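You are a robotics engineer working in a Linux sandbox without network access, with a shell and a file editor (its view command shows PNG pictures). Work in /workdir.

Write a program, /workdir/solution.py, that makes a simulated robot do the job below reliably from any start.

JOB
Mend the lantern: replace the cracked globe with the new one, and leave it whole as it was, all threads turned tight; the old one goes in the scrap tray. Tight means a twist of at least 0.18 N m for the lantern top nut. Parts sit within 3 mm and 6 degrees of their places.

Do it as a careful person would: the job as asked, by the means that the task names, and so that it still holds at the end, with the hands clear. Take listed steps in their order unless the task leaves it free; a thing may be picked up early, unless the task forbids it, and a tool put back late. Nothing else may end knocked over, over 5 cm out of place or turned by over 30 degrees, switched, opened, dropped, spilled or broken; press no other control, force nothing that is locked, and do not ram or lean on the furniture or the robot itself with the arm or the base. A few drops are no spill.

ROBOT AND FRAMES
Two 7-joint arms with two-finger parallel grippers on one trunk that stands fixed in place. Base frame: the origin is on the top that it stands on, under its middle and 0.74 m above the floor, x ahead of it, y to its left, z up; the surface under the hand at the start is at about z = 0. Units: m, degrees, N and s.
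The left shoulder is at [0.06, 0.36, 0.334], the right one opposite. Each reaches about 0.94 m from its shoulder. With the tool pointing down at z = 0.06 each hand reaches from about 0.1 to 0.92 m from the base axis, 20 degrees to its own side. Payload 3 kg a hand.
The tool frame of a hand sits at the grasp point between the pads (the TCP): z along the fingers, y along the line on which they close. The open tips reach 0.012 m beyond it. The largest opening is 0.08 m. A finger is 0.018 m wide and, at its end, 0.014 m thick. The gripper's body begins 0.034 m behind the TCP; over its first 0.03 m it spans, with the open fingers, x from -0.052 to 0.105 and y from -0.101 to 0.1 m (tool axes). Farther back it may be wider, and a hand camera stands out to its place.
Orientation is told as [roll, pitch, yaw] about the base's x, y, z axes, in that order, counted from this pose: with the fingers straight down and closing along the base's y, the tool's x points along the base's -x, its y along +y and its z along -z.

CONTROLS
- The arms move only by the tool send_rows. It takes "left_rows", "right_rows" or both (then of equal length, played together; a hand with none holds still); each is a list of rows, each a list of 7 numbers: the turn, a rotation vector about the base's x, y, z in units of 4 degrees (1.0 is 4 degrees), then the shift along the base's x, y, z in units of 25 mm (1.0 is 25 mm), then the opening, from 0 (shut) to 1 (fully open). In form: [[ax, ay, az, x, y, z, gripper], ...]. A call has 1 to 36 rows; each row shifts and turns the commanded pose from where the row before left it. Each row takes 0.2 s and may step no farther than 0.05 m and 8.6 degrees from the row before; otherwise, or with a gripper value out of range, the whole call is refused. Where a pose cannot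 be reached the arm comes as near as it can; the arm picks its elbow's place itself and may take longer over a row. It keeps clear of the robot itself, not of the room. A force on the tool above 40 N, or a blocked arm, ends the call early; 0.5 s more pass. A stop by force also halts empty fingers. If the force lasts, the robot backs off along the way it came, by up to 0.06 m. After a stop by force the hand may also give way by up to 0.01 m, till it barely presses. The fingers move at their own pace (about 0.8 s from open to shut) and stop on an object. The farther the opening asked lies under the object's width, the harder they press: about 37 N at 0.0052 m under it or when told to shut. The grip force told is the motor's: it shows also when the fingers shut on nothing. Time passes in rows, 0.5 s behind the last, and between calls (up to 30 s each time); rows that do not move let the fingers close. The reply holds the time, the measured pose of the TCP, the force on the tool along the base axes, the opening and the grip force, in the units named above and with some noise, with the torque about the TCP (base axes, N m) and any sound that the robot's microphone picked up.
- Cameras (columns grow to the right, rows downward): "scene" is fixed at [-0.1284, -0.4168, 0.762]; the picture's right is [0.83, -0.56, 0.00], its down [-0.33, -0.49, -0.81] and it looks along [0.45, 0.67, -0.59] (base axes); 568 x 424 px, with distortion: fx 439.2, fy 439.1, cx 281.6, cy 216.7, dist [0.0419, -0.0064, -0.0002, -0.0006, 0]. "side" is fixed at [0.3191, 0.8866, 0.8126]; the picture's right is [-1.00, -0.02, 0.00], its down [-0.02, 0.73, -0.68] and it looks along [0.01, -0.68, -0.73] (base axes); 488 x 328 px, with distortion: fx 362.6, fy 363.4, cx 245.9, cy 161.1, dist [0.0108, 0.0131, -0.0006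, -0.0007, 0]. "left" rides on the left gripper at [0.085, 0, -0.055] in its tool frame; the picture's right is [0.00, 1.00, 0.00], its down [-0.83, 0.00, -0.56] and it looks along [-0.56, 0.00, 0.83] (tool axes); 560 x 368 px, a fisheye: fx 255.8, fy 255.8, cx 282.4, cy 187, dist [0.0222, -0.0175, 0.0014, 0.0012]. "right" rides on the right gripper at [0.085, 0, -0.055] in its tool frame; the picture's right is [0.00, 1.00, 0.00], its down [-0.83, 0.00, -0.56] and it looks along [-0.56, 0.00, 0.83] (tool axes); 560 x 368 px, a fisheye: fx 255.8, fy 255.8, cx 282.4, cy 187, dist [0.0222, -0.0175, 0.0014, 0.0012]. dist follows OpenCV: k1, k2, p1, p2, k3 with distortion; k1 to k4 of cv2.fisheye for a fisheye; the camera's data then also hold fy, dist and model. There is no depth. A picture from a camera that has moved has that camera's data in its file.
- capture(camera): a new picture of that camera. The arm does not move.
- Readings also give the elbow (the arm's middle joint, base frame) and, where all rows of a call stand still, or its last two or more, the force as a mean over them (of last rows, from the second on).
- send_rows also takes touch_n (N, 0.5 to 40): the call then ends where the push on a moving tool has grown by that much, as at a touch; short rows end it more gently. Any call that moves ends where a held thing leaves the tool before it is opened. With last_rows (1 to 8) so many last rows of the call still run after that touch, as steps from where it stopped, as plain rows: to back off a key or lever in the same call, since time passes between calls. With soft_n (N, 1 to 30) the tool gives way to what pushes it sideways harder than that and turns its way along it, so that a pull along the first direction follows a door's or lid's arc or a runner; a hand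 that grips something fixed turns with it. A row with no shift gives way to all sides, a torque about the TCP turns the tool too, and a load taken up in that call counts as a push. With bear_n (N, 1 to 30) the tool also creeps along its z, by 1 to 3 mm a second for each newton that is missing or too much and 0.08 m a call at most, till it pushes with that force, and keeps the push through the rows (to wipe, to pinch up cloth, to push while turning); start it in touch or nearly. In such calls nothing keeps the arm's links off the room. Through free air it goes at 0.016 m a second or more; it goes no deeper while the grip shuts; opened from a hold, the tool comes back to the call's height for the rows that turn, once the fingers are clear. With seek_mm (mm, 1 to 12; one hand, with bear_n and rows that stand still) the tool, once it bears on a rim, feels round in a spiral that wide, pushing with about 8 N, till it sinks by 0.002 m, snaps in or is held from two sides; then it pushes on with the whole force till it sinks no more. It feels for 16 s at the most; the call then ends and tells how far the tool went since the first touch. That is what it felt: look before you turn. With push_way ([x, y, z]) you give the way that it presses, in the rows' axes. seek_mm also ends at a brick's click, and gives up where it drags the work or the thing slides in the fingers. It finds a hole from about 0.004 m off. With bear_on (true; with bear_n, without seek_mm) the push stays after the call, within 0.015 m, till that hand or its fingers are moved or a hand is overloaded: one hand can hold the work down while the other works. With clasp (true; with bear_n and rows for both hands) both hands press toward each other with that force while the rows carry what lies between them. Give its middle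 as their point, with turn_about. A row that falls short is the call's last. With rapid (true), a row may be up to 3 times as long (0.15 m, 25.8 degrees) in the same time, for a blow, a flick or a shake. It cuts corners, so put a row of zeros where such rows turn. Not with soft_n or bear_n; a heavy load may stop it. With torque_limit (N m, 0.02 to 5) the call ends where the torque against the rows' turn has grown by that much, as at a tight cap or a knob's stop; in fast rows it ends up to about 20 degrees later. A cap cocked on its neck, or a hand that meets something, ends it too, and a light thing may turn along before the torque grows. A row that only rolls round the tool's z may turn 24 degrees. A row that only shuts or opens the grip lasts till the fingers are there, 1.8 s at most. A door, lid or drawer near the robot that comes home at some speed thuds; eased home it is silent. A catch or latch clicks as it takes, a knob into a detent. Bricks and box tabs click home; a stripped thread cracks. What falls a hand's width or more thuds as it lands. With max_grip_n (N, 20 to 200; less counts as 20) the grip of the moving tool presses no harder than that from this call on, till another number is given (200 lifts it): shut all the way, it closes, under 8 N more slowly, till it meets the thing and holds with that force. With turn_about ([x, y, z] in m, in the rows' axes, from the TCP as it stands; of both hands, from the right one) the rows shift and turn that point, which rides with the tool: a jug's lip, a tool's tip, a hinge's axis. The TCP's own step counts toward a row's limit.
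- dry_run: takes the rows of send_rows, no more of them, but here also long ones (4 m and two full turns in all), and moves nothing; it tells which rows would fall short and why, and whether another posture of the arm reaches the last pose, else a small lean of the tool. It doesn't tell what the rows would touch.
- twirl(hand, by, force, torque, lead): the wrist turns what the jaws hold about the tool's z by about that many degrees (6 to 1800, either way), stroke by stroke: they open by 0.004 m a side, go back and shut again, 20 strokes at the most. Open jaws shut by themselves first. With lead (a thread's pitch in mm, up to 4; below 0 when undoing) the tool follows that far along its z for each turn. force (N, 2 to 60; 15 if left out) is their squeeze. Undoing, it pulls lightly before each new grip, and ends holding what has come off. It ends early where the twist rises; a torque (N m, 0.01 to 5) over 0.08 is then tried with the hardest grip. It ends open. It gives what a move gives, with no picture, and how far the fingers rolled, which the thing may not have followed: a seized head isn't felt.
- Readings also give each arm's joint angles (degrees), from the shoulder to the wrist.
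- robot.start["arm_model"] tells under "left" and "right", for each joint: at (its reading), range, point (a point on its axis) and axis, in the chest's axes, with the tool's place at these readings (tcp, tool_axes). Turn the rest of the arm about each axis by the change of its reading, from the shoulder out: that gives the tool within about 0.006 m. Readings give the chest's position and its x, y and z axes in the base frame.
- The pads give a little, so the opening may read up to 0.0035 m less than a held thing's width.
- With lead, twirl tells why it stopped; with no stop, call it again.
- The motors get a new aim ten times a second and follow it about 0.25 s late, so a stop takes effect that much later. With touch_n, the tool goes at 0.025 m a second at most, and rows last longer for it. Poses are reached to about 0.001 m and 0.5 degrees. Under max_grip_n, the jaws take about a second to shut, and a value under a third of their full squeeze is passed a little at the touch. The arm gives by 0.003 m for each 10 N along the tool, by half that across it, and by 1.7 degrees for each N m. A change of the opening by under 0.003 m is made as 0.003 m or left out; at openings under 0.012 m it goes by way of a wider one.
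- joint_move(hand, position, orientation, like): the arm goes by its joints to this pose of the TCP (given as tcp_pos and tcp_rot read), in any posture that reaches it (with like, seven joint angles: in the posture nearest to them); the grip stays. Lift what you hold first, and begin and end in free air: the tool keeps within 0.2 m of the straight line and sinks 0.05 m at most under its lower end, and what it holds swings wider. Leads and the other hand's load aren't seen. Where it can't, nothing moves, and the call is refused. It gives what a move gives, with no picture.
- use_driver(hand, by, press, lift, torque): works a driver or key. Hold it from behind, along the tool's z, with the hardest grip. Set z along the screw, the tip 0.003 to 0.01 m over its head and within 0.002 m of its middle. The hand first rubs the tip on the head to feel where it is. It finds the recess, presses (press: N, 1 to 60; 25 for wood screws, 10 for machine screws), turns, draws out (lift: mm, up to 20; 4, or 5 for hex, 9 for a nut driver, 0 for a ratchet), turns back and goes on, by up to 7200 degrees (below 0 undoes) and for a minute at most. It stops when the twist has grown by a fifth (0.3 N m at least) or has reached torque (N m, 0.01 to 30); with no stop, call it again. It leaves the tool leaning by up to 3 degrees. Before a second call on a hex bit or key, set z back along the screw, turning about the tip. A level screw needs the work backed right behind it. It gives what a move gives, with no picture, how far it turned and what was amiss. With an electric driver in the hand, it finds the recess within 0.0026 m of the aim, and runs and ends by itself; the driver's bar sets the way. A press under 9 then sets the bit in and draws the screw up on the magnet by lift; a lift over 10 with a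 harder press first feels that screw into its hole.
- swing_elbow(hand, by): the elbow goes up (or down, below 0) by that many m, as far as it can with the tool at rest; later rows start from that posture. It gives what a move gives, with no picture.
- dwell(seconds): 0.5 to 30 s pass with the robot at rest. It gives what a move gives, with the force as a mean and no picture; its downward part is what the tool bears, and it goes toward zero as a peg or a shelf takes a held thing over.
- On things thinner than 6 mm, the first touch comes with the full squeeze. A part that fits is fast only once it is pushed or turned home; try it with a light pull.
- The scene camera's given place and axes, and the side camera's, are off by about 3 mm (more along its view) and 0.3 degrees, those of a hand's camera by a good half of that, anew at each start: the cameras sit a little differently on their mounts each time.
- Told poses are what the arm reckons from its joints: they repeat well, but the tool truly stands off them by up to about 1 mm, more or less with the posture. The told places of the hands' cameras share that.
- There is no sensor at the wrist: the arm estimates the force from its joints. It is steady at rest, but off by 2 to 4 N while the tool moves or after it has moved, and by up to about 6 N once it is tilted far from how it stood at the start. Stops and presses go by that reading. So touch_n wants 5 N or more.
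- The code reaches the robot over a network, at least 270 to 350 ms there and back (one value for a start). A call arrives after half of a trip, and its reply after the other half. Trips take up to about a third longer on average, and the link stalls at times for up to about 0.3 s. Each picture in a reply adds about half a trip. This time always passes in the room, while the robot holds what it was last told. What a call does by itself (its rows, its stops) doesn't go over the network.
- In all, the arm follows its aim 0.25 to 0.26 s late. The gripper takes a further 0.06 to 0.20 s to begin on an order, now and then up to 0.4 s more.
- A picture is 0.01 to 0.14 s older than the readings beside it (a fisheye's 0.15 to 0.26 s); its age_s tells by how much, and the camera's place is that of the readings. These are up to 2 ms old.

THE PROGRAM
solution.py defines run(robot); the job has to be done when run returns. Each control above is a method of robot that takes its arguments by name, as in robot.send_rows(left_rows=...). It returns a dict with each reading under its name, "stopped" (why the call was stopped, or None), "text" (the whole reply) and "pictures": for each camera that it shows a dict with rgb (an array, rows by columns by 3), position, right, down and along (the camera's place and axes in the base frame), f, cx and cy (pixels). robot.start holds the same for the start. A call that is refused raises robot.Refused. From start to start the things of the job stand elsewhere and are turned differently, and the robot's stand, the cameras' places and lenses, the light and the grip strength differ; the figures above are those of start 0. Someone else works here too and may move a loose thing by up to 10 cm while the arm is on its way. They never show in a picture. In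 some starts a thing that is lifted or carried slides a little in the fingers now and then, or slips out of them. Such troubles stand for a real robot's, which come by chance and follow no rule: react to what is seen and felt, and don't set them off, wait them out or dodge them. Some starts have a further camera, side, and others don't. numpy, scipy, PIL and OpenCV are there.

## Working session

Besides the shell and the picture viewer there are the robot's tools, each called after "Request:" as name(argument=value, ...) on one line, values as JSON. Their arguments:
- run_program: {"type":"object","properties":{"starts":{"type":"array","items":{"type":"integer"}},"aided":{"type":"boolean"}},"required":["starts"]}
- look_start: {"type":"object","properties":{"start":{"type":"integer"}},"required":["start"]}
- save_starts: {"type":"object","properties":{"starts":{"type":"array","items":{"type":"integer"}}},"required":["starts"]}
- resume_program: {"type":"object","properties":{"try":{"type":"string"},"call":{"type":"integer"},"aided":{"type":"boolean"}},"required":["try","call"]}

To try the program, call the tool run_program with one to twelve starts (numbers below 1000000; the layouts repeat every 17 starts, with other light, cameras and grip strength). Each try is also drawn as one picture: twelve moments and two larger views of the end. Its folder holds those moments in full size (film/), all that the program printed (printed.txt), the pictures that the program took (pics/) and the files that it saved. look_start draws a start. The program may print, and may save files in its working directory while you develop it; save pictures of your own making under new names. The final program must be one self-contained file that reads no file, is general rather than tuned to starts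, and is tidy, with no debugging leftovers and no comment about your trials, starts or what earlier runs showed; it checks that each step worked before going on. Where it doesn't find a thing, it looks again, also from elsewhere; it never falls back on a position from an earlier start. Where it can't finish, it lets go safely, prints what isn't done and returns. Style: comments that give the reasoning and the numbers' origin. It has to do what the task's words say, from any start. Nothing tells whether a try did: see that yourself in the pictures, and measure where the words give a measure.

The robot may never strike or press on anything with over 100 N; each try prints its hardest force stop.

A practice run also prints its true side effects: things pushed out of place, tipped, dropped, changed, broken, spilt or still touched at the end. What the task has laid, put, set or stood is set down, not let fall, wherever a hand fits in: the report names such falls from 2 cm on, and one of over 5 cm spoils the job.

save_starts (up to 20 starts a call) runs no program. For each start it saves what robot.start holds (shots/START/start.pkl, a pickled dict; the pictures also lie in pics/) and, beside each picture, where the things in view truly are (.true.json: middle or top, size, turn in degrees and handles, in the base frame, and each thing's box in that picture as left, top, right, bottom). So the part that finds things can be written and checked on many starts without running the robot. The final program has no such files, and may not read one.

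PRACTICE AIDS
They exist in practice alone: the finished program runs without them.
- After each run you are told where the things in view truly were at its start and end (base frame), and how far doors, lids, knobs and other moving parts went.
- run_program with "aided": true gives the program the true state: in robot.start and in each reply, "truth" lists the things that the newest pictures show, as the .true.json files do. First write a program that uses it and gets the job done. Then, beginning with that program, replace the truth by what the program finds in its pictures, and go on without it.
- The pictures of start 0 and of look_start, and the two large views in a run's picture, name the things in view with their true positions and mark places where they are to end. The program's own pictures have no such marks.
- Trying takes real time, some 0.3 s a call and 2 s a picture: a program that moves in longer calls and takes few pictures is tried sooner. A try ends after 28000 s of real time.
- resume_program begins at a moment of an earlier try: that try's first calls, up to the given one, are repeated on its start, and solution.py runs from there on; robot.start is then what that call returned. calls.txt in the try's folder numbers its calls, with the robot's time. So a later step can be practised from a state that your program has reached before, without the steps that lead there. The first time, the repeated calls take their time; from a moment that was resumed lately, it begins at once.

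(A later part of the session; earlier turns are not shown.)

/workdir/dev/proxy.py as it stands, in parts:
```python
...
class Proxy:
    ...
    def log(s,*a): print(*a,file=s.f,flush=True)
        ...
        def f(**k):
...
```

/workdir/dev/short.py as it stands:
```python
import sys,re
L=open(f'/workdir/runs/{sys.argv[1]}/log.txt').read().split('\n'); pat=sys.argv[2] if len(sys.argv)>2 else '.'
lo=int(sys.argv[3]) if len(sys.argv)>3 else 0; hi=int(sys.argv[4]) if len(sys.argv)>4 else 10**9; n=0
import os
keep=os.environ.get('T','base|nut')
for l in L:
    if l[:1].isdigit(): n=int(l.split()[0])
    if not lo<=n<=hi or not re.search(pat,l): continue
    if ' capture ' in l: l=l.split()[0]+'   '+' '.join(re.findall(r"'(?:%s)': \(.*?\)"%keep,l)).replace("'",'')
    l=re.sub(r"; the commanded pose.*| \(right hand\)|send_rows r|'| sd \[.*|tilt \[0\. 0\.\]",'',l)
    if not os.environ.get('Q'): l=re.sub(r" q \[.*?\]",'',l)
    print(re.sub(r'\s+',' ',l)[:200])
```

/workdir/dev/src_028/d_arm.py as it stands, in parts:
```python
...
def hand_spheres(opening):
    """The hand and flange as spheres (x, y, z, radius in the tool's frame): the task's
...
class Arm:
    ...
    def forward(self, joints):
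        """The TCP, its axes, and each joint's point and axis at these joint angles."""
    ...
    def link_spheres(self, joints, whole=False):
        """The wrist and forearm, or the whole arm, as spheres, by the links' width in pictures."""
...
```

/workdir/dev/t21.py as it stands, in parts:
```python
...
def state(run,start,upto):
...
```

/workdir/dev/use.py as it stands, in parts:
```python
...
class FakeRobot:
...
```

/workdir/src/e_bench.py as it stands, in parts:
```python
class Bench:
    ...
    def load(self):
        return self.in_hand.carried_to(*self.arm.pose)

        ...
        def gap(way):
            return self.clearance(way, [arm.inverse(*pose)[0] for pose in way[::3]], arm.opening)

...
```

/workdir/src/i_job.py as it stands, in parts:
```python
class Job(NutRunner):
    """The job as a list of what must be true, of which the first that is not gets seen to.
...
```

```bash
cd /workdir && cat > dev/t27.py <<'EOF'
import re,glob,sys,numpy as np,pickle
def strokes(f):
    out=[]; cur=None; on=False; prev=None; lastnut=None
    for l in open(f):
        if l.startswith('STEP'): on=l.split()[1]=='tighten'; cur=None; continue
        if not on: continue
        m=re.match(r"NUT (\S+) true (\S+) yaw nut (\S+) hood (\S+) base (\S+)",l)
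        if m:
            h,rel,base=float(m[1]),int(m[3])-int(m[5]),int(m[5])
            if cur and cur['s']: cur.update(h1=h,drel=(cur['rel']-rel)%360,dbase=(cur['base']-base+180)%360-180); out.append(cur)
            cur=dict(h=h,rel=rel,base=base,s=[],first=None); prev=None; continue
        m=re.match(r"(\d+) t\S+ send_rows . (\d+) (\{.*?\})? ?\[(.*?)\] \[(.*?)\] F \[(.*?)\] Mz (\S+) w (\S+) (\S+)",l)
        if m and cur is not None:
            z=float(m[4].split(',')[2])*1e3; yaw=float(m[5].split(',')[2]); fz=float(m[6].split(',')[2]); r=(z,yaw,fz,float(m[7]),float(m[8])*1e3,float(m[9]))
            if prev and z<212 and r[4]<28:
                dy=(prev[1]-yaw+180)%360-180
                if 4<dy<10: cur['s'].append((r[3],r[4],r[5],prev[0]-z,r[4]-prev[4],fz))
                elif cur['first'] is None and fz>8: cur['first']=r
            prev=r
    return out
if __name__=='__main__':
    D={f.split('/')[-2]:strokes(f) for f in sorted(glob.glob('/workdir/runs/02[589]_start*/log.txt')+glob.glob('/workdir/runs/0[3-9]?_start*/log.txt'))}
    pickle.dump(D,open('/workdir/dev/strokes.pkl','wb'))
    for k,S in D.items():
        if not S: continue
        free=[s for s in S if abs((s['drel']-7*len(s['s'])+180)%360-180)<22 and len(s['s'])>30]
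        M=np.array([x[0] for s in free for x in s['s']]); rest=[s for s in S if s not in free][:3]
        print(k[2:].replace('start',''),'g%d'%np.median([x[2] for s in S for x in s['s']]),'free n%d'%len(M),'m %.2f sd %.2f max %.2f wch %d'%(M.mean(),M.std(),M.max(),sum(abs(x[4])>.1 for s in free for x in s['s'])) if len(M) else '',
          '|',' | '.join('h%.1f n%d rel%d b%d: %s'%(s['h'],len(s['s']),s['drel'],s['dbase'],' '.join('%d'%(x[0]*100) for x in s['s'][-6:])) for s in rest))
EOF
python3 dev/t27.py
```

```text
5_34 g32 free n38 m -0.01 sd 0.05 max 0.10 wch 0 | h1.0 n14 rel31 b5: 39 38 34 5 12 7 | h1.0 n6 rel1 b1: 24 15 8 10 38 31
5_36 g32 free n76 m -0.08 sd 0.08 max 0.12 wch 11 | h-0.3 n7 rel22 b1: 21 18 1 2 24 35 | h-0.2 n5 rel10 b5: -11 34 44 39 13
5_48 g30 free n76 m 0.02 sd 0.05 max 0.11 wch 12 | h-0.5 n14 rel63 b1: 18 19 21 23 20 7 | h-0.4 n3 rel2 b0: 26 41 16
8_46 g33 free n76 m 0.06 sd 0.07 max 0.22 wch 1 | h0.2 n8 rel27 b2: 28 19 8 27 48 62 | h0.3 n5 rel1 b0: 23 23 46 38 34
8_54 g33 free n76 m 0.05 sd 0.07 max 0.22 wch 2 | h0.7 n6 rel28 b0: 15 15 24 27 45 45 | h0.6 n3 rel4 b1: 56 61 28
8_55 g34 free n114 m 0.07 sd 0.09 max 0.30 wch 1 | h0.1 n10 rel42 b6: 22 40 31 41 38 47 | h0.1 n5 rel1 b5: 21 11 33 85 45
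8_56 g25 free n76 m 0.07 sd 0.08 max 0.24 wch 5 | h0.2 n9 rel32 b2: 22 31 32 48 23 18 | h0.1 n5 rel4 b2: 15 43 42 36 24
8_57 g28 free n114 m -0.07 sd 0.07 max 0.13 wch 4 | h-0.4 n13 rel55 b0: -5 11 11 13 8 2 | h0.3 n2 rel0 b1: 18 23
8_58 g29 free n76 m 0.02 sd 0.06 max 0.16 wch 3 | h0.1 n14 rel63 b5: 17 18 31 31 39 31 | h0.1 n4 rel359 b1: -18 30 41 28
8_60 g31 free n76 m 0.14 sd 0.06 max 0.28 wch 1 | h0.2 n8 rel36 b3: 20 19 26 46 61 56 | h0.4 n7 rel0 b0: 33 59 38 34 28 27
8_62 g34 free n114 m 0.10 sd 0.08 max 0.34 wch 2 | h0.0 n5 rel11 b0: 44 32 32 25 43 | h0.1 n4 rel12 b2: 32 45 38 44
8_64 g33 free n76 m 0.06 sd 0.07 max 0.22 wch 1 | h0.3 n6 rel26 b1: 20 23 37 34 27 35 | h0.3 n6 rel8 b1: 34 16 4 23 56 40
9_52 g27 free n76 m 0.06 sd 0.08 max 0.26 wch 4 | h0.0 n9 rel38 b0: 12 18 17 36 46 35 | h0.1 n4 rel0 b1: -3 18 28 39
9_56 g25 free n38 m 0.05 sd 0.12 max 0.24 wch 1 | h-0.1 n8 rel25 b0: 1 8 21 37 19 2 | h0.1 n3 rel2 b2: 38 35 26
9_59 g26 free n114 m 0.04 sd 0.06 max 0.17 wch 10 | h-0.4 n13 rel68 b5: 14 21 30 14 17 28 | h-0.2 n2 rel0 b0: 36 20
9_61 g29 free n38 m -0.00 sd 0.07 max 0.16 wch 0 | h0.1 n38 rel36 b12: 26 7 3 4 16 40 | h-0.1 n38 rel0 b12: 1 24 28 19 -6 2 | h-0.1 n38 rel0 b4: -1 7 28 16 16 8
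9_63 g31 free n76 m -0.01 sd 0.09 max 0.20 wch 1 | h-0.1 n9 rel27 b0: 6 1 26 31 22 20 | h-0.1 n4 rel2 b0: 3 26 41 32
9_66 g26 free n76 m 0.10 sd 0.10 max 0.32 wch 1 | h-0.2 n9 rel24 b3: 10 10 36 53 21 28 | h-0.1 n4 rel0 b0: -6 38 49 33
9_67 g34 free n76 m 0.02 sd 0.09 max 0.23 wch 1 | h0.2 n11 rel28 b10: -9 26 32 47 32 30 | h0.3 n6 rel0 b2: 11 16 2 23 37 35
9_68 g29 free n76 m -0.10 sd 0.08 max 0.12 wch 0 | h0.8 n11 rel34 b1: -18 -5 13 25 20 4 | h0.8 n28 rel1 b10: 9 -6 10 27 30 -1
9_69 g28 free n76 m -0.03 sd 0.05 max 0.08 wch 0 | h0.7 n12 rel57 b6: 9 16 28 18 33 20 | h0.6 n3 rel3 b0: 26 40 16
9_70 g25 free n76 m -0.16 sd 0.07 max 0.01 wch 1 | h-0.1 n10 rel29 b5: -23 10 -7 7 13 13 | h-0.0 n5 rel0 b0: -1 -13 15 7 -4
9_76 g32 free n76 m -0.06 sd 0.08 max 0.10 wch 1 | h-0.1 n6 rel17 b1: 17 9 27 15 4 18 | h-0.1 n4 rel14 b1: 31 18 30 31
9_78 g27 free n38 m 0.06 sd 0.07 max 0.21 wch 2 | h0.5 n13 rel42 b6: 16 4 22 45 33 20 | h0.5 n3 rel0 b0: 44 41 26
```

```bash
cd /workdir && cat > dev/t28.py <<'EOF'
import pickle,numpy as np
D=pickle.load(open('/workdir/dev/strokes.pkl','rb'))
isfree=lambda s: abs((s['drel']-7*len(s['s'])+180)%360-180)<22 and len(s['s'])>30
cs=[];ac=[];prof=[]
for k,S in D.items():
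    F=[np.array([x[0] for x in s['s']]) for s in S if isfree(s)]
    if len(F)>1 and len(F[0])==len(F[1]): cs.append(np.corrcoef(F[0],F[1])[0,1])
    for f in F: ac.append([np.corrcoef(f[:-d],f[d:])[0,1] for d in(1,2,3,6)]); prof.append(f-np.median(np.concatenate(F)))
print('between strokes',np.round(cs,1)); print('auto',np.mean(ac,0).round(2)); print((np.mean([p for p in prof if len(p)==38],0)*100).round())
def cusum(M,k):
    S=0;out=[]
    for m in M: S=max(0,S+m-k); out.append(S)
    return np.array(out)
for k in(0.08,0.1,0.12):
    fr=[];st=[]
    for name,S in D.items():
        F=[np.array([x[0] for x in s['s']]) for s in S if isfree(s)]
        if not F: continue
        b=np.median(np.concatenate(F)[:40]); fr.append(max(cusum(f-b,k).max() for f in F))
        st+= [cusum(np.array([x[0] for x in s['s']])-b,k).max() for s in S if not isfree(s)][:2]
    print(k,'free max',np.sort(fr)[::-1][:8].round(2),'stop low',np.sort(st)[:12].round(2))
S=D['029_start61']; b=np.median([x[0] for x in S[0]['s']])
print([ (round(cusum(np.array([x[0] for x in s['s']])-b,0.1).max(),2)) for s in S[:30]])
print('slide/step free',np.percentile([x[3] for S in D.values() for s in S if isfree(s) for x in s['s']],[50,90,99,100]).round(2),'61',np.percentile([x[3] for s in S[1:4] for x in s['s']],[10,25,50,90]).round(2))
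EOF
python3 dev/t28.py
```

```text
between strokes [ 0.2  0.2 -0.   0.3 -0.  -0.3  0.1  0.2 -0.   0.1 -0.   0.1 -0.2 -0.2
  0.1  0.4 -0.1  0.1  0.   0. ]
auto [ 0.16  0.04 -0.01 -0.03]
[ 3.  2.  2.  1.  1.  0.  1.  1. -1.  2.  0.  1. -0.  0.  0. -1. -1. -2.
  1. -0. -2. -1. -1. -1.  0. -1.  0. -1. -2. -1. -1. -3. -2.  0. -0.  1.
 -0. -0.]
0.08 free max [0.39 0.25 0.23 0.18 0.17 0.16 0.15 0.15] stop low [0.32 0.35 0.38 0.41 0.47 0.47 0.5  0.51 0.57 0.64 0.65 0.68]
0.1 free max [0.22 0.16 0.13 0.13 0.13 0.12 0.12 0.11] stop low [0.28 0.29 0.29 0.34 0.35 0.36 0.41 0.44 0.51 0.53 0.54 0.59]
0.12 free max [0.14 0.13 0.11 0.11 0.09 0.09 0.09 0.08] stop low [0.21 0.23 0.24 0.26 0.3  0.3  0.34 0.37 0.38 0.45 0.46 0.53]
[np.float64(0.06), np.float64(1.91), np.float64(1.59), np.float64(1.14), np.float64(1.06), np.float64(1.85), np.float64(1.62), np.float64(3.23), np.float64(2.64), np.float64(3.76), np.float64(2.56), np.float64(2.05), np.float64(3.22), np.float64(2.4), np.float64(2.13), np.float64(3.2), np.float64(1.85), np.float64(1.6), np.float64(1.29), np.float64(1.44), np.float64(1.69), np.float64(0.55), np.float64(0.6), np.float64(0.54), np.float64(0.49), np.float64(0.44), np.float64(0.54), np.float64(0.41), np.float64(0.39), np.float64(0.21)]
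slide/step free [0.   0.3  2.38 3.3 ] 61 [0.   1.43 1.9  2.4 ]
```

```bash
cd /workdir && cat >> dev/t28.py <<'EOF'
print('---')
for k in (0.15,0.18):
    fr=[];st=[]
    for name,S in D.items():
        F=[np.array([x[0] for x in s['s']]) for s in S if isfree(s)]
        if not F: continue
        b=np.median(np.concatenate(F)[:40]); fr.append(max(cusum(f-b,k).max() for f in F))
        st+= [cusum(np.array([x[0] for x in s['s']])-b,k).max() for s in S if not isfree(s)][:2]
    print(k,'free max',np.sort(fr)[::-1][:4].round(2),'stop',np.sort(st).round(2))
    S=D['029_start61']; b=np.median([x[0] for x in S[0]['s']])
    print([int(np.argmax(cusum(np.array([x[0] for x in s['s']])-b,k)>0.25)) for s in S[:34]])
for s in S[5:9]+S[22:25]: print(s['dbase'],s['drel'],' '.join('%d'%(x[0]*100) for x in s['s']))
EOF
python3 dev/t28.py | sed -n '/---/,$p'; awk '$1>=1485 && $1<=1502' runs/029_start61/log.txt | grep -E '^[0-9]' | cut -c1-150,190-290
```

```text
---
0.15 free max [0.11 0.08 0.08 0.06] stop [0.1  0.11 0.16 0.16 0.18 0.24 0.24 0.27 0.31 0.36 0.36 0.37 0.41 0.42
 0.44 0.44 0.46 0.46 0.46 0.46 0.48 0.48 0.48 0.48 0.49 0.49 0.51 0.51
 0.56 0.57 0.58 0.59 0.59 0.61 0.61 0.62 0.62 0.67 0.72 0.73 0.75 0.77
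 0.77 0.82 0.84 0.85 0.91 1.06]
[0, 9, 1, 3, 3, 5, 4, 10, 12, 7, 5, 1, 3, 1, 5, 5, 16, 2, 4, 1, 3, 1, 24, 8, 26, 31, 37, 27, 1, 0]
0.18 free max [0.08 0.05 0.05 0.03] stop [0.02 0.02 0.08 0.13 0.14 0.18 0.18 0.21 0.25 0.27 0.28 0.29 0.33 0.33
 0.34 0.34 0.35 0.35 0.36 0.36 0.37 0.37 0.37 0.37 0.38 0.38 0.39 0.4
 0.41 0.42 0.44 0.46 0.46 0.47 0.5  0.5  0.53 0.54 0.55 0.59 0.62 0.63
 0.67 0.68 0.72 0.76 0.82 0.94]
[0, 20, 1, 3, 3, 16, 0, 10, 13, 8, 9, 5, 8, 1, 5, 6, 16, 2, 4, 1, 13, 32, 0, 9, 0, 31, 0, 27, 1, 0]
19 2 16 -7 -7 25 17 28 -12 4 5 18 13 23 11 -12 21 37 28 -2 8 11 27 19 27 4 -3 6 28 37 19 0 0 9 40 31 11 16 9 28
0 2 14 7 1 27 32 10 9 9 23 32 23 18 0 2 16 10 15 -1 4 21 21 18 3 2 34 18 14 -2 -5 17 28 18 18 -8 9 34 26 17
4 1 6 1 -3 -13 21 28 4 0 -9 28 39 22 20 7 12 37 17 5 4 6 34 33 22 10 16 40 16 24 17 15 34 28 32 5 11 44 18 16
9 2 22 26 22 15 -1 22 17 16 20 0 -1 34 25 27 -11 8 32 36 20 21 2 31 28 19 8 -6 32 31 28 6 -14 30 31 26 6 -13 11 36
3 1 0 16 12 16 21 -16 1 28 19 -4 9 -25 25 19 20 -14 -9 27 22 13 -5 -6 21 33 22 11 -3 24 12 14 13 -9 13 21 17 6 -14 -22
10 0 -6 -12 33 16 10 8 -28 28 28 27 2 -16 20 6 22 14 -8 -6 24 15 -2 -7 -11 31 23 2 -3 -27 22 22 18 1 -12 -13 9 27 21 -2
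3 1 5 -1 0 20 8 22 5 4 -2 20 11 3 -1 -6 18 11 8 -12 -19 15 23 14 3 -8 21 28 28 0 -14 9 26 27 9 -17 5 17 14 10
1485 t2196.7 send_rows r 1  [0.3047, 0.1464, 0.2061] [0.1, -0.4, 82.7] F [-8.3, -3.2, 16.1] Mz -0.01 w 0.0241 29.6 q [94, 14, -31, 124, 10, 45, -26] 
1486 t2197.8 send_rows r 1  [0.3058, 0.1483, 0.2061] [0.0, -0.5, 76.1] F [-5.8, 1.9, 14.4] Mz 0.04 w 0.0241 29.2 q [95, 14, -31, 123, 10, 45, -19] 
1487 t2199.1 send_rows r 1  [0.3075, 0.1474, 0.2062] [-0.1, -0.5, 69.1] F [-1.7, 0.8, 14.8] Mz 0.3 w 0.0241 28.6 q [95, 14, -32, 123, 10, 45, -12] 
1488 t2200.1 send_rows r 1  [0.3062, 0.1467, 0.206] [0.0, -0.4, 62.3] F [-3.8, -4.7, 16.2] Mz 0.35 w 0.0245 30.4 q [96, 14, -33, 123, 10, 45, -6] 
1489 t2201.2 send_rows r 1  [0.3058, 0.1467, 0.2059] [0.1, -0.5, 55.2] F [-4.5, -2.7, 15.3] Mz 0.21 w 0.0248 31.2 q [97, 14, -33, 124, 11, 45, 1] 
1490 t2202.5 send_rows r 1  [0.3053, 0.1478, 0.2057] [0.2, -0.6, 47.7] F [-6.9, -1.2, 15.5] Mz 0.01 w 0.0245 30.7 q [97, 14, -34, 123, 11, 45, 9] 
1491 t2203.7 send_rows r 1  [0.3047, 0.1476, 0.2061] [0.3, -0.5, 41.2] F [-9.7, -0.6, 19.1] Mz 0.19 w 0.0238 28.1 q [100, 14, -37, 123, 12, 45, 15] 
1492 t2204.8 send_rows r 1  [0.306, 0.1486, 0.2066] [0.6, -0.6, 34.1] F [-5.7, 3.9, 15.5] Mz 0.01 w 0.0238 27.1 q [101, 15, -37, 123, 13, 45, 21] 
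1493 t2205.9 send_rows r 1  [0.3078, 0.1486, 0.2069] [0.6, -0.5, 26.9] F [-0.4, 4.4, 13.9] Mz 0.24 w 0.0238 27.1 q [101, 15, -38, 123, 13, 45, 28] 
1494 t2207.0 send_rows r 1  [0.3096, 0.1477, 0.2067] [0.3, -0.6, 19.7] F [2.1, 3.5, 14.2] Mz 0.01 w 0.0238 27.2 q [102, 15, -39, 123, 13, 45, 35] 
1495 t2208.2 send_rows r 1  [0.3104, 0.1463, 0.2067] [0.1, -0.4, 12.6] F [6.1, -1.8, 15.3] Mz 0.06 w 0.0238 28.0 q [102, 15, -40, 123, 13, 46, 42] 
1496 t2209.2 send_rows r 1  [0.3101, 0.1438, 0.206] [0.2, -0.2, 5.7] F [3.4, -7.6, 15.6] Mz 0.16 w 0.0238 26.8 q [103, 15, -40, 123, 14, 46, 48] 
1497 t2210.4 send_rows r 1  [0.3068, 0.1462, 0.2058] [0.3, -0.4, -1.5] F [-2.5, -4.1, 18.3] Mz -0.22 w 0.0227 23.6 q [106, 16, -43, 123, 15, 46, 55] 
1498 t2211.6 send_rows r 1  [0.3058, 0.148, 0.2061] [0.4, 0.0, -8.2] F [-4.3, -1.1, 17.2] Mz -0.04 w 0.0212 24.4 q [107, 16, -44, 123, 16, 46, 61] 
1499 t2213.0 send_rows r 1  [0.3032, 0.1465, 0.201] [0.0, 0.0, -12.2] F [-3.5, -1.1, -0.2] Mz -0.09 w 0.0 0.0 q [107, 17, -44, 123, 16, 46, 65] stoppe left the tool; the commanded pose is now the measured one
1500 t2214.0 send_rows r 1  [0.3033, 0.1465, 0.201] [0.0, 0.0, -12.2] F [-3.5, -1.2, -0.2] Mz -0.08 w 0.0 0.1 q [107, 17, -44, 123, 16, 46, 65] 
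1501 t2215.3 send_rows r 1  [0.3035, 0.1464, 0.2008] [-0.1, 0.1, -12.1] F [-3.6, -2.0, 0.0] Mz -0.06 w 0.0158 0.0 q [107, 17, -44, 123, 16, 46, 65] 
1502 t2217.0 send_rows r 4  [0.3051, 0.1462, 0.2318] [0.0, 0.0, -12.2] F [-0.9, -1.8, -1.2] Mz -0.02 w 0.0158 0.1 q [108, 13, -45, 122, 12, 49, 68] 
```

```bash
cd /workdir && cat > dev/t29.py <<'EOF'
import pickle,re,numpy as np
D=pickle.load(open('/workdir/dev/strokes.pkl','rb'))
isfree=lambda s: abs((s['drel']-7*len(s['s'])+180)%360-180)<22 and len(s['s'])>30
o=[]
for k,S in D.items():
    F=[[x[0] for x in s['s']] for s in S if isfree(s)]
    if not F: continue
    on=False;U=[]
    for l in open(f'/workdir/runs/{k}/log.txt'):
        if l.startswith('STEP'): on=l.split()[1]=='tighten'
        m=re.match(r"(\d+) t\S+ send_rows . (\d+) (\{.*?\})? ?\[(.*?)\] \[(.*?)\] F \[(.*?)\] Mz (\S+) w (\S+) (\S+)",l)
        if on and m and float(m[9])<5: U.append(float(m[7]))
    o.append((np.median(np.concatenate(F)),np.median(U[:60]),np.std(U[:60]),*[np.median(f) for f in F[:2]],)[:5])
    print(k[2:],np.round(o[-1],2),len(U),end=' ; ')
d=np.array([x[0]-x[1] for x in o]); print('\n',d.mean(),d.std())
EOF
python3 dev/t29.py
```

```text
5_start34 [-0.02 -0.02  0.05 -0.02] 70 ; 5_start36 [-0.08 -0.08  0.1  -0.09 -0.07] 78 ; 5_start48 [ 0.02 -0.02  0.12  0.02  0.02] 142 ; 8_start46 [0.06 0.05 0.09 0.08 0.04] 69 ; 8_start54 [0.06 0.06 0.14 0.05 0.06] 69 ; 8_start55 [0.08 0.08 0.1  0.09 0.1 ] 69 ; 8_start56 [0.08 0.04 0.13 0.07 0.09] 274 ; 8_start57 [-0.06 -0.04  0.12 -0.07 -0.07] 118 ; 8_start58 [0.02 0.03 0.07 0.02 0.03] 69 ; 8_start60 [0.14 0.12 0.08 0.14 0.14] 69 ; 8_start62 [0.09 0.08 0.12 0.08 0.07] 76 ; 8_start64 [0.05 0.04 0.09 0.05 0.05] 72 ; 9_start52 [0.06 0.06 0.08 0.08 0.06] 71 ; 9_start56 [0.06 0.04 0.12 0.06] 136 ; 9_start59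 [0.04 0.02 0.08 0.04 0.03] 78 ; 9_start61 [ 0.   -0.03  0.08  0.  ] 1266 ; 9_start63 [-0.02 -0.05  0.1  -0.04 -0.02] 68 ; 9_start66 [0.1  0.06 0.11 0.1  0.11] 68 ; 9_start67 [0.03 0.01 0.08 0.02 0.04] 74 ; 9_start68 [-0.1  -0.08  0.07 -0.08 -0.11] 72 ; 9_start69 [-0.02 -0.04  0.06 -0.04 -0.01] 77 ; 9_start70 [-0.16 -0.17  0.08 -0.18 -0.15] 68 ; 9_start76 [-0.06 -0.07  0.1  -0.08 -0.03] 71 ; 9_start78 [0.06 0.06 0.06 0.06] 72 ; 
 0.011041666666666667 0.016831218926612403
```

```bash
cd /workdir && cat > dev/t30.py <<'EOF'
exec(open('/workdir/dev/t21.py').read().split("if __name__")[0])
j=state('029_start69',69,390); q=np.radians([40,37,10,116,-13,28,99])
tcp,ax,piv,h=j.arm.forward(q); print(tcp*1e3); print(piv*1e3); print(h)
S=j.arm.link_spheres(q); print((j.things['base'].gap(S[:,:3])-S[:,3])*1e3,(j.room.gap(S[:,:3])-S[:,3])*1e3)
O=j.other.link_spheres(j.other.joints,True); print((np.linalg.norm(S[:,None,:3]-O[:,:3],axis=-1)-0.16).min(1)*1e3)
H=hand_spheres(0.07); M=tcp+H[:,:3]@ax.T; print((j.things['base'].gap(M)-H[:,3])*1e3)
print(j.things['base'].foot)
EOF
python3 dev/t30.py; Q=1 python3 dev/short.py 029_start69 '^[0-9]' 384 402 | cut -c1-200; grep -l "leant" runs/*/log.txt; ls runs/029_start69/film | head -20; grep -E '^ *(38[89]|39[0-4])\b' runs/029_start69/calls.txt | cut -c1-100
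```

```text
[434.84  97.94  29.23]
[[  60.   -359.8   333.9 ]
 [  60.   -359.8   333.9 ]
 [ 205.68 -237.58  586.27]
 [ 246.21 -184.9   537.36]
 [ 389.92   22.18  236.16]
 [ 389.92   22.18  236.16]
 [ 434.65   97.99  129.23]]
[[ 0.    0.    1.  ]
 [-0.64  0.77  0.  ]
 [ 0.46  0.39  0.8 ]
 [-0.74  0.67  0.1 ]
 [ 0.24  0.4  -0.88]
 [-0.86  0.51 -0.  ]
 [ 0.   -0.   -1.  ]]
[ 43.26  91.61 170.67 259.75 352.75] [102.89 155.49 208.96 260.21 291.38]
[312.35 328.75 354.17 396.01 450.9 ]
[103.27 114.04  40.39  65.7   79.57  91.16 149.21  93.05 111.06  41.57  46.76  54.25  63.75  75.25  88.37 102.8  118.23 134.45  42.67  51.37  64.47  80.9   97.25 114.53 133.62  53.53  46.96 112.16
 118.02]
[0.29 0.08 0.  ]
384 base: (286, 82, 99, -34, 0) nut: (467, -18, 7, -13, 0)
385 dry every row is in reach
386 dry every row is in reach
387 t629.4 8 [0.4264, 0.1016, 0.2313] [0.3, 0.1, -38.5] F [-3.9, 0.9, -0.5] Mz -0.04 w 0.07 0.1 q [36, 14, 16, 117, -5, 50, 94] 
388 dry every row is in reach
389 t631.8 5 [0.4263, 0.1012, 0.0752] [0.2, 0.1, -38.5] F [-1.8, 1.4, -0.9] Mz 0.02 w 0.07 0.0 q [39, 31, 12, 118, -12, 32, 98] 
390 base: (286, 82, 99, -34, 0) nut: (467, -18, 7, -13, 0)
391 t633.6 1 [0.4262, 0.1013, 0.0755] [0.2, 0.1, -38.5] F [-1.6, 1.4, -1.2] Mz 0.01 w 0.07 0.1 q [39, 31, 12, 118, -12, 32, 98] 
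392 t636.7 11 {touch_n: 8} [0.4284, 0.1024, 0.031] [0.4, 0.1, -38.6] F [-0.5, -0.6, -2.4] Mz -0.03 w 0.07 0.0 q [40, 37, 10, 116, -13, 28, 99] the right forearm leant on something, up to 18 N | stoppe
393 t637.8 1 [0.4284, 0.1025, 0.031] [0.5, 0.1, -38.6] F [-0.3, -0.6, -2.3] Mz -0.03 w 0.07 0.0 q [40, 37, 10, 116, -13, 28, 99] the right forearm leant on something, up to 4 N
394 t639.0 1 [0.4284, 0.1025, 0.031] [0.5, 0.1, -38.6] F [-0.5, -0.7, -2.5] Mz -0.02 w 0.0801 0.0 q [40, 37, 10, 116, -13, 28, 99] 
395 t640.4 3 [0.4282, 0.1029, 0.0608] [0.5, 0.1, -38.6] F [-2.3, 0.5, -3.1] Mz -0.05 w 0.0801 0.0 q [40, 33, 11, 118, -12, 30, 98] 
396 dry every row is in reach
397 t642.3 3 [0.4284, 0.1026, 0.1498] [0.7, 0.1, -38.6] F [-1.3, 0.7, -2.2] Mz -0.07 w 0.07 0.2 q [38, 22, 14, 119, -8, 39, 96] 
398 dry every row is in reach
399 t645.9 12 [0.4273, 0.1012, 0.1497] [0.0, 0.2, 51.9] F [-0.6, -0.7, -0.9] Mz 0.05 w 0.07 0.1 q [24, 24, 28, 118, -17, 42, 11] 
400 dry every row is in reach
401 t647.6 3 [0.4265, 0.1018, 0.0743] [0.0, 0.2, 51.7] F [-1.0, -0.4, -0.2] Mz -0.03 w 0.07 0.0 q [28, 33, 24, 117, -23, 34, 15] 
402 base: (286, 82, 99, -34, 0) nut: (467, -18, 7, -13, 0)
runs/029_start66/log.txt
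runs/029_start69/log.txt
00_0s.png
01_39s.png
02_86s.png
03_124s.png
04_178s.png
05_278s.png
06_390s.png
07_596s.png
08_699s.png
09_822s.png
10_1014s.png
11_1140s.png
388 629.8 s dry_run
389 631.8 s send_rows
390 632.1 s capture
391 633.6 s send_rows
392 636.7 s send_rows
393 637.8 s send_rows
394 639.0 s send_rows
```

```bash
cd /workdir && grep "leant" runs/029_start66/log.txt | cut -c1-330; cat > dev/t31.py <<'EOF'
exec(open('/workdir/dev/use.py').read())
st=pickle.load(open('/workdir/shots/0/start.pkl','rb')); j=Job(FakeRobot(st))
for a in (j.arm,j.other): print(a.side,a.sense,a.forward(a.joints)[3].round(1).tolist(),(a.forward(a.joints)[2]*1e3).round().tolist())
EOF
python3 dev/t31.py; python3 -c "
import cv2,numpy as np
a=[cv2.imread('/workdir/runs/029_start69/film/'+f) for f in ('07_596s.png','05_278s.png')]+[cv2.imread('/workdir/runs/029_start56/film/'+f) for f in sorted(__import__('os').listdir('/workdir/runs/029_start56/film'))[8:10]]
print([x.shape for x in a]); a=[cv2.resize(x,(640,int(640*x.shape[0]/x.shape[1]))) for x in a]
h=min(x.shape[0] for x in a); cv2.imwrite('/workdir/dev/a.png',np.vstack([np.hstack([x[:h] for x in a[:2]]),np.hstack([x[:h] for x in a[2:]])]))"
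```

```text
278 t437.1 send_rows r 18 {'touch_n': 6} [0.4147, -0.0203, 0.0143] [0.0, -0.1, 13.7] F [0.9, -0.5, -0.6] Mz 0.19 w 0.0241 42.7 q [-95, -37, 146, 132, 52, 25, -7] the right forearm leant on something, up to 23 N | stopped in row 17 (right hand): the force on the tool changed by as much as was asked; the commanded pose now lies on
279 t438.5 send_rows r 1  [0.4138, -0.0204, 0.0144] [0.0, -0.1, 13.6] F [0.7, 0.3, 0.1] Mz 0.13 w 0.0491 0.0 q [-95, -37, 146, 132, 52, 25, -7] the right forearm leant on something, up to 7 N
280 t440.3 send_rows r 5  [0.4136, -0.02, 0.064] [0.0, 0.0, 13.7] F [1.9, 0.4, -0.7] Mz 0.1 w 0.0491 0.1 q [-88, -30, 137, 136, 45, 29, -1] the right forearm leant on something, up to 5 N
left -1.0 [[0.0, 0.0, -1.0], [-0.3, 1.0, 0.0], [0.3, 0.1, -0.9], [-0.3, 1.0, -0.0], [-0.9, -0.3, 0.2], [-0.3, 1.0, 0.0], [0.0, -0.0, 1.0]] [[60.0, 360.0, 334.0], [60.0, 360.0, 334.0], [-47.0, 326.0, 629.0], [26.0, 349.0, 659.0], [400.0, 468.0, 671.0], [400.0, 468.0, 671.0], [484.0, 495.0, 563.0]]
right 1.0 [[0.0, 0.0, 1.0], [-0.6, 0.8, 0.0], [0.1, 0.0, 1.0], [-0.7, 0.7, 0.0], [0.7, 0.7, -0.2], [-0.7, 0.7, -0.0], [0.0, -0.0, -1.0]] [[60.0, -360.0, 334.0], [60.0, -360.0, 334.0], [77.0, -346.0, 649.0], [137.0, -289.0, 643.0], [420.0, -18.0, 628.0], [420.0, -18.0, 628.0], [483.0, 43.0, 521.0]]
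[(400, 640, 3), (400, 640, 3), (400, 640, 3), (400, 640, 3)]
```

View /workdir/dev/a.png

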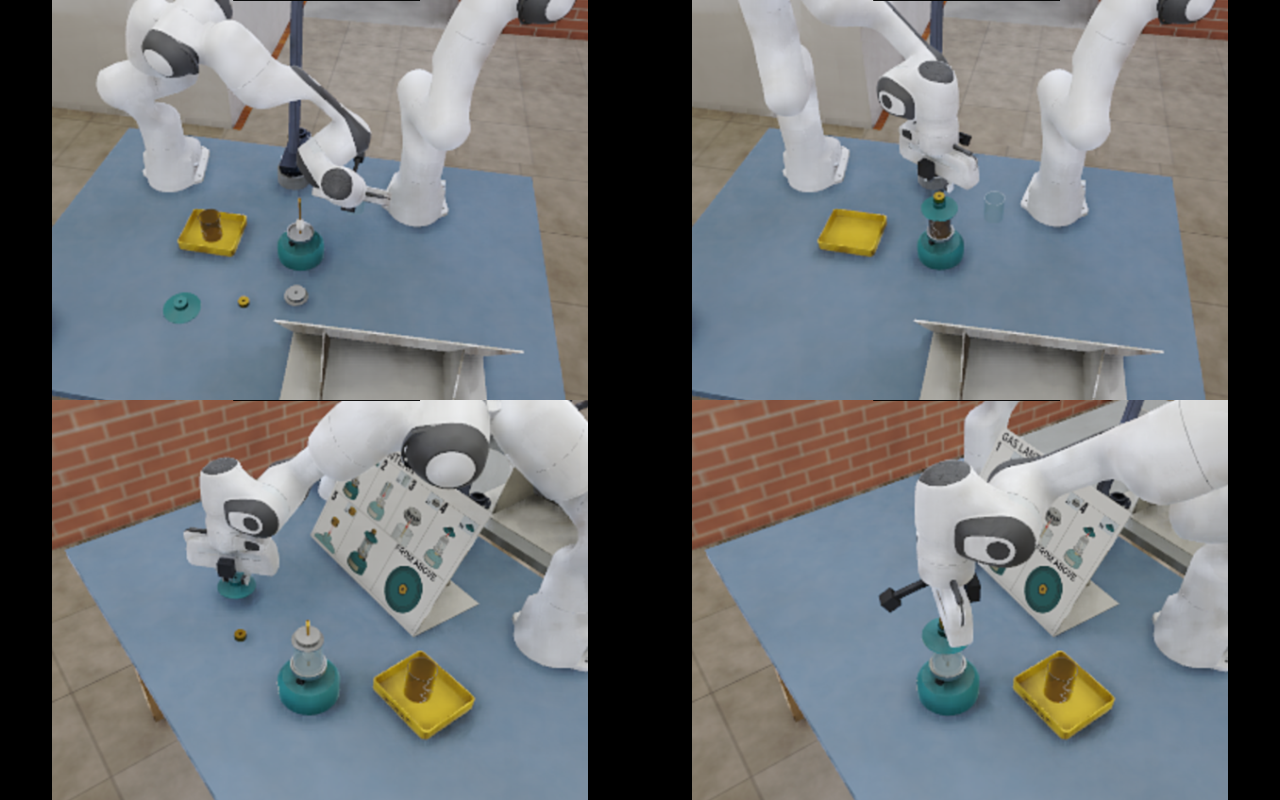

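```bash
cd /workdir && Q=1 python3 dev/short.py 029_start59 '^[0-9]|NUT' 66 100 | grep -v dry | cut -c1-175; echo; Q=1 python3 dev/short.py 029_start66 '^[0-9]|NUT' 84 106 | grep -v dry | cut -c1-175
```

```text
68 t81.3 18 [0.2698, 0.0722, 0.2501] [0.1, 13.6, 78.3] F [0.0, 0.3, -1.1] Mz 0.04 w 0.0419 0.1 q [30, 2, 36, 127, -4, 65, -10] 
70 t85.6 15 [0.2691, 0.0725, 0.2503] [0.0, 0.0, -25.7] F [0.3, 2.1, 0.2] Mz 0.04 w 0.0419 0.1 q [26, -6, 38, 138, 5, 48, 86] 
72 t87.0 1 [0.269, 0.0721, 0.247] [0.0, 0.0, -25.6] F [1.4, 1.2, 0.9] Mz 0.03 w 0.0419 0.1 q [26, -6, 38, 138, 5, 47, 86] 
73 base: (269, 70, 99, -158, 0) nut: (269, 70, 193, -158, 0)
 fit [NUT] dof 3 share 0.90 98 at [268.65 70.63 187.55] d [ 0.13 -0.13 0.19] 
NUT 0.19 true -0.5 yaw nut -158 hood -158 base -158 [0.269, 0.07]
74 t88.5 1 [0.2689, 0.0721, 0.247] [0.0, 0.0, -25.6] F [1.4, 1.2, 1.0] Mz 0.04 w 0.0419 0.0 q [26, -6, 38, 138, 5, 47, 86] 
75 t91.2 9 {touch_n: 8} [0.2687, 0.0716, 0.2062] [0.0, 0.0, -25.6] F [1.7, -0.1, 0.4] Mz -0.02 w 0.0419 0.2 q [26, -1, 38, 140, 1, 41, 89] 
76 t92.6 1 {max_grip_n: 200} [0.2685, 0.0711, 0.2058] [0.0, 0.0, -25.7] F [1.0, -2.4, 0.8] Mz 0.0 w 0.025 43.5 q [26, -1, 38, 140, 1, 40, 89] 
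77 t94.0 3 [0.2686, 0.0716, 0.2059] [0.0, -0.1, -25.6] F [-3.7, -7.6, 20.3] Mz 0.01 w 0.025 43.3 q [26, -1, 38, 140, 1, 41, 89] 
78 t95.1 1 [0.2687, 0.0714, 0.2047] [-0.1, -0.3, -19.1] F [-2.8, -6.7, 15.4] Mz 0.07 w 0.0243 43.5 q [26, -1, 38, 140, 0, 40, 83] 
79 t96.1 1 [0.2699, 0.0709, 0.2035] [0.0, -0.3, -12.3] F [1.4, -7.2, 15.6] Mz -0.02 w 0.0242 42.9 q [26, 0, 38, 140, 0, 40, 76] 
80 t97.6 3 [0.2698, 0.0705, 0.2034] [0.2, -0.4, -12.2] F [2.5, -0.8, -0.2] Mz 0.06 w 0.0242 42.9 q [26, -1, 38, 140, 0, 40, 76] 
81 t99.3 1 [0.2694, 0.0719, 0.2033] [-0.2, 0.1, -12.0] F [-0.4, 0.3, -0.1] Mz 0.01 w 0.0322 0.1 q [26, 0, 38, 140, 0, 41, 76] 
82 t100.3 1 [0.2685, 0.0713, 0.2033] [-0.2, 0.1, -12.0] F [-0.2, 1.1, -0.1] Mz -0.04 w 0.0322 0.0 q [26, 0, 38, 140, 0, 40, 76] 
83 t101.3 1 {touch_n: 8} [0.2686, 0.0716, 0.2061] [-0.2, 0.1, -12.0] F [0.0, 2.0, 0.7] Mz -0.11 w 0.0322 0.0 q [26, -1, 38, 140, 1, 41, 76] 
84 t102.6 1 {max_grip_n: 200} [0.2685, 0.0711, 0.2061] [-0.2, 0.1, -12.0] F [-1.3, -1.2, 0.5] Mz -0.12 w 0.0238 42.6 q [26, -1, 38, 140, 1, 41, 76] 
85 t104.0 3 [0.2686, 0.0714, 0.2061] [-0.2, 0.0, -12.0] F [-4.9, -6.3, 20.8] Mz -0.12 w 0.0238 43.5 q [26, -1, 38, 140, 1, 41, 76] 
86 t105.2 1 [0.27, 0.0714, 0.2062] [0.0, -0.3, -7.7] F [0.1, 0.4, 1.3] Mz -0.03 w 0.0238 43.2 q [26, -1, 38, 140, 0, 40, 72] stopped in row 1: the force on the tool passed its
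87 t106.3 1 [0.27, 0.0714, 0.2062] [0.0, -0.3, -7.7] F [0.2, 1.2, 0.3] Mz -0.01 w 0.0238 43.0 q [26, -1, 38, 140, 0, 40, 72] 
88 t107.5 1 [0.27, 0.0714, 0.2061] [0.0, -0.3, -7.7] F [1.0, 0.0, -0.3] Mz 0.01 w 0.0398 0.2 q [26, -1, 38, 140, 0, 40, 72] 
89 t108.9 3 [0.2698, 0.0712, 0.2361] [0.0, -0.3, -7.7] F [1.3, 0.5, -1.2] Mz -0.03 w 0.0398 0.0 q [26, -5, 38, 139, 4, 45, 69] 
91 t110.9 1 [0.2699, 0.0712, 0.2473] [0.0, -0.3, -7.7] F [-0.3, 0.0, -0.4] Mz -0.01 w 0.0429 0.1 q [26, -6, 38, 138, 5, 47, 68] 
93 t112.7 3 [0.2686, 0.0711, 0.2476] [-0.1, 0.1, -25.7] F [0.2, -0.4, 0.0] Mz -0.02 w 0.0429 0.0 q [25, -6, 39, 138, 6, 47, 86] 
94 base: (273, 71, 99, -153, 0) nut: (273, 71, 193, -152, 0)
 fit [NUT] dof 3 share 0.89 97 at [273.09 71.96 187.36] d [ 0.19 0.04 -0.07] 
NUT 0.12 true -0.5 yaw nut -152 hood -153 base -153 [0.273, 0.071]
95 t114.3 1 [0.2728, 0.0723, 0.2471] [-0.1, 0.1, -25.8] F [0.5, 1.5, 0.1] Mz 0.04 w 0.0429 0.0 q [25, -6, 39, 138, 5, 47, 86] 
96 t116.9 9 {touch_n: 8} [0.2729, 0.0721, 0.2061] [-0.1, 0.1, -25.7] F [1.7, 0.9, -0.1] Mz 0.03 w 0.0429 0.0 q [24, 0, 39, 140, 0, 41, 89] 
97 t118.3 1 {max_grip_n: 200} [0.2725, 0.0714, 0.2059] [-0.1, 0.1, -25.7] F [1.6, -1.5, 0.1] Mz -0.02 w 0.0248 43.4 q [24, 0, 39, 140, 1, 41, 89] 
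98 t119.8 3 [0.2728, 0.0719, 0.206] [-0.2, 0.1, -25.7] F [-2.4, -7.7, 21.4] Mz -0.04 w 0.0248 43.2 q [24, 0, 39, 140, 0, 41, 89] 
99 t120.8 1 [0.2738, 0.0723, 0.2059] [0.1, -0.3, -19.3] F [-0.9, -6.7, 21.1] Mz -0.31 w 0.0246 43.3 q [24, 0, 39, 140, 0, 41, 83] 
100 t121.8 1 [0.2728, 0.0721, 0.206] [0.2, -0.2, -11.9] F [-4.2, -7.4, 18.9] Mz -0.07 w 0.0243 43.2 q [24, 0, 39, 140, 0, 40, 76] 

84 t100.6 1 [0.2695, 0.0804, 0.2065] [0.0, -0.3, 58.2] F [-2.5, -4.6, 20.5] Mz 0.13 w 0.0239 43.4 q [18, 1, 47, 139, -1, 41, 7] 
85 t102.0 3 [0.2691, 0.0798, 0.2068] [0.0, -0.4, 58.2] F [1.4, 2.3, 0.0] Mz 0.07 w 0.0239 43.2 q [18, 0, 47, 139, 0, 40, 7] 
86 t103.2 1 [0.2683, 0.0788, 0.2068] [0.0, -0.1, 58.2] F [-0.7, -0.5, 1.0] Mz 0.08 w 0.0419 0.1 q [18, 0, 47, 139, 0, 41, 7] 
87 t105.0 5 [0.2685, 0.0787, 0.2466] [0.0, -0.1, 58.2] F [-1.2, 0.7, 0.1] Mz -0.02 w 0.0419 0.0 q [18, -6, 46, 137, 6, 47, 2] 
89 t106.4 1 [0.2684, 0.0789, 0.2478] [0.0, -0.1, 58.2] F [-1.0, 0.8, 1.6] Mz -0.12 w 0.0419 0.1 q [18, -6, 46, 137, 6, 47, 2] 
91 t109.7 11 [0.2685, 0.0785, 0.2481] [-0.1, 0.2, -25.5] F [0.0, -0.9, 1.5] Mz 0.07 w 0.0419 0.1 q [8, -7, 56, 137, 8, 48, 84] 
92 base: (269, 80, 99, -132, 0) nut: (269, 80, 194, -52, 0)
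 fit [NUT] dof 3 share 0.89 101 at [270.16 78.76 188.07] d [-0.24 -0.39 0.26] 
NUT 0.47 true 0.5 yaw nut -52 hood -132 base -132 [0.269, 0.08]
93 t111.3 1 [0.2702, 0.0797, 0.2481] [-0.2, 0.2, -25.2] F [-0.2, -0.2, 1.7] Mz 0.03 w 0.0419 0.1 q [8, -7, 56, 136, 8, 48, 84] 
94 t114.0 9 {touch_n: 8} [0.2702, 0.0797, 0.2062] [-0.1, 0.2, -25.3] F [0.3, 0.5, 2.0] Mz 0.19 w 0.0419 0.0 q [7, 1, 57, 138, -1, 41, 90] 
95 t115.4 1 {max_grip_n: 200} [0.2701, 0.0796, 0.2064] [-0.1, 0.2, -25.2] F [0.1, 0.1, 2.6] Mz 0.2 w 0.0245 43.1 q [7, 1, 57, 138, -1, 41, 90] 
96 t116.8 3 [0.2703, 0.0801, 0.2064] [-0.2, 0.2, -25.2] F [-3.8, -8.5, 26.2] Mz 0.17 w 0.0244 42.7 q [7, 1, 57, 138, -1, 41, 91] 
97 t124.1 31 [0.2706, 0.082, 0.2078] [0.4, 0.0, -142.2] F [-3.1, -2.5, 5.1] Mz -0.03 w 0.0244 43.3 q [-17, 5, 81, 138, -8, 42, -147] stopped in row 31: the force on the tool p
98 t125.1 1 [0.2706, 0.082, 0.2078] [0.4, 0.0, -142.2] F [-3.2, -2.7, 5.8] Mz -0.01 w 0.0244 42.8 q [-17, 5, 81, 138, -8, 42, -147] 
99 t126.7 1 [0.2705, 0.0815, 0.2075] [0.3, 0.1, -142.1] F [-1.1, 1.7, 2.7] Mz 0.1 w 0.0405 0.0 q [-17, 5, 82, 138, -8, 42, -148] 
100 t128.3 3 [0.2708, 0.0822, 0.2374] [0.2, 0.3, -142.0] F [0.0, -0.4, -0.7] Mz -0.1 w 0.0405 0.1 q [-12, -10, 76, 136, 13, 47, -163] 
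102 t129.7 1 [0.2705, 0.0818, 0.2474] [0.2, 0.3, -142.0] F [-0.8, 0.2, 0.9] Mz 0.0 w 0.0405 0.1 q [-10, -12, 73, 136, 15, 48, -164] 
103 t131.2 swing_elbow r 0 {by: 0.2} [0.2705, 0.082, 0.2478] [0.3, 0.3, -142.0] F [0.5, -0.3, 0.4] Mz 0.14 w 0.0405 0.2 q [7, -6, 58, 136, 7, 48, -158] right hand out of reach
105 t135.9 18 [0.2711, 0.0809, 0.2474] [0.2, 0.0, 76.3] F [-0.2, 0.9, -1.7] Mz 0.07 w 0.0405 0.0 q [-13, -15, 77, 136, 20, 50, -26] 
106 t137.2 swing_elbow r 0 {by: 0.2} [0.271, 0.0806, 0.2474] [0.1, 0.0, 76.6] F [-2.4, -0.8, 0.6] Mz -0.04 w 0.0405 0.0 q [-6, -10, 69, 136, 13, 48, -22] right hand out of rea
```

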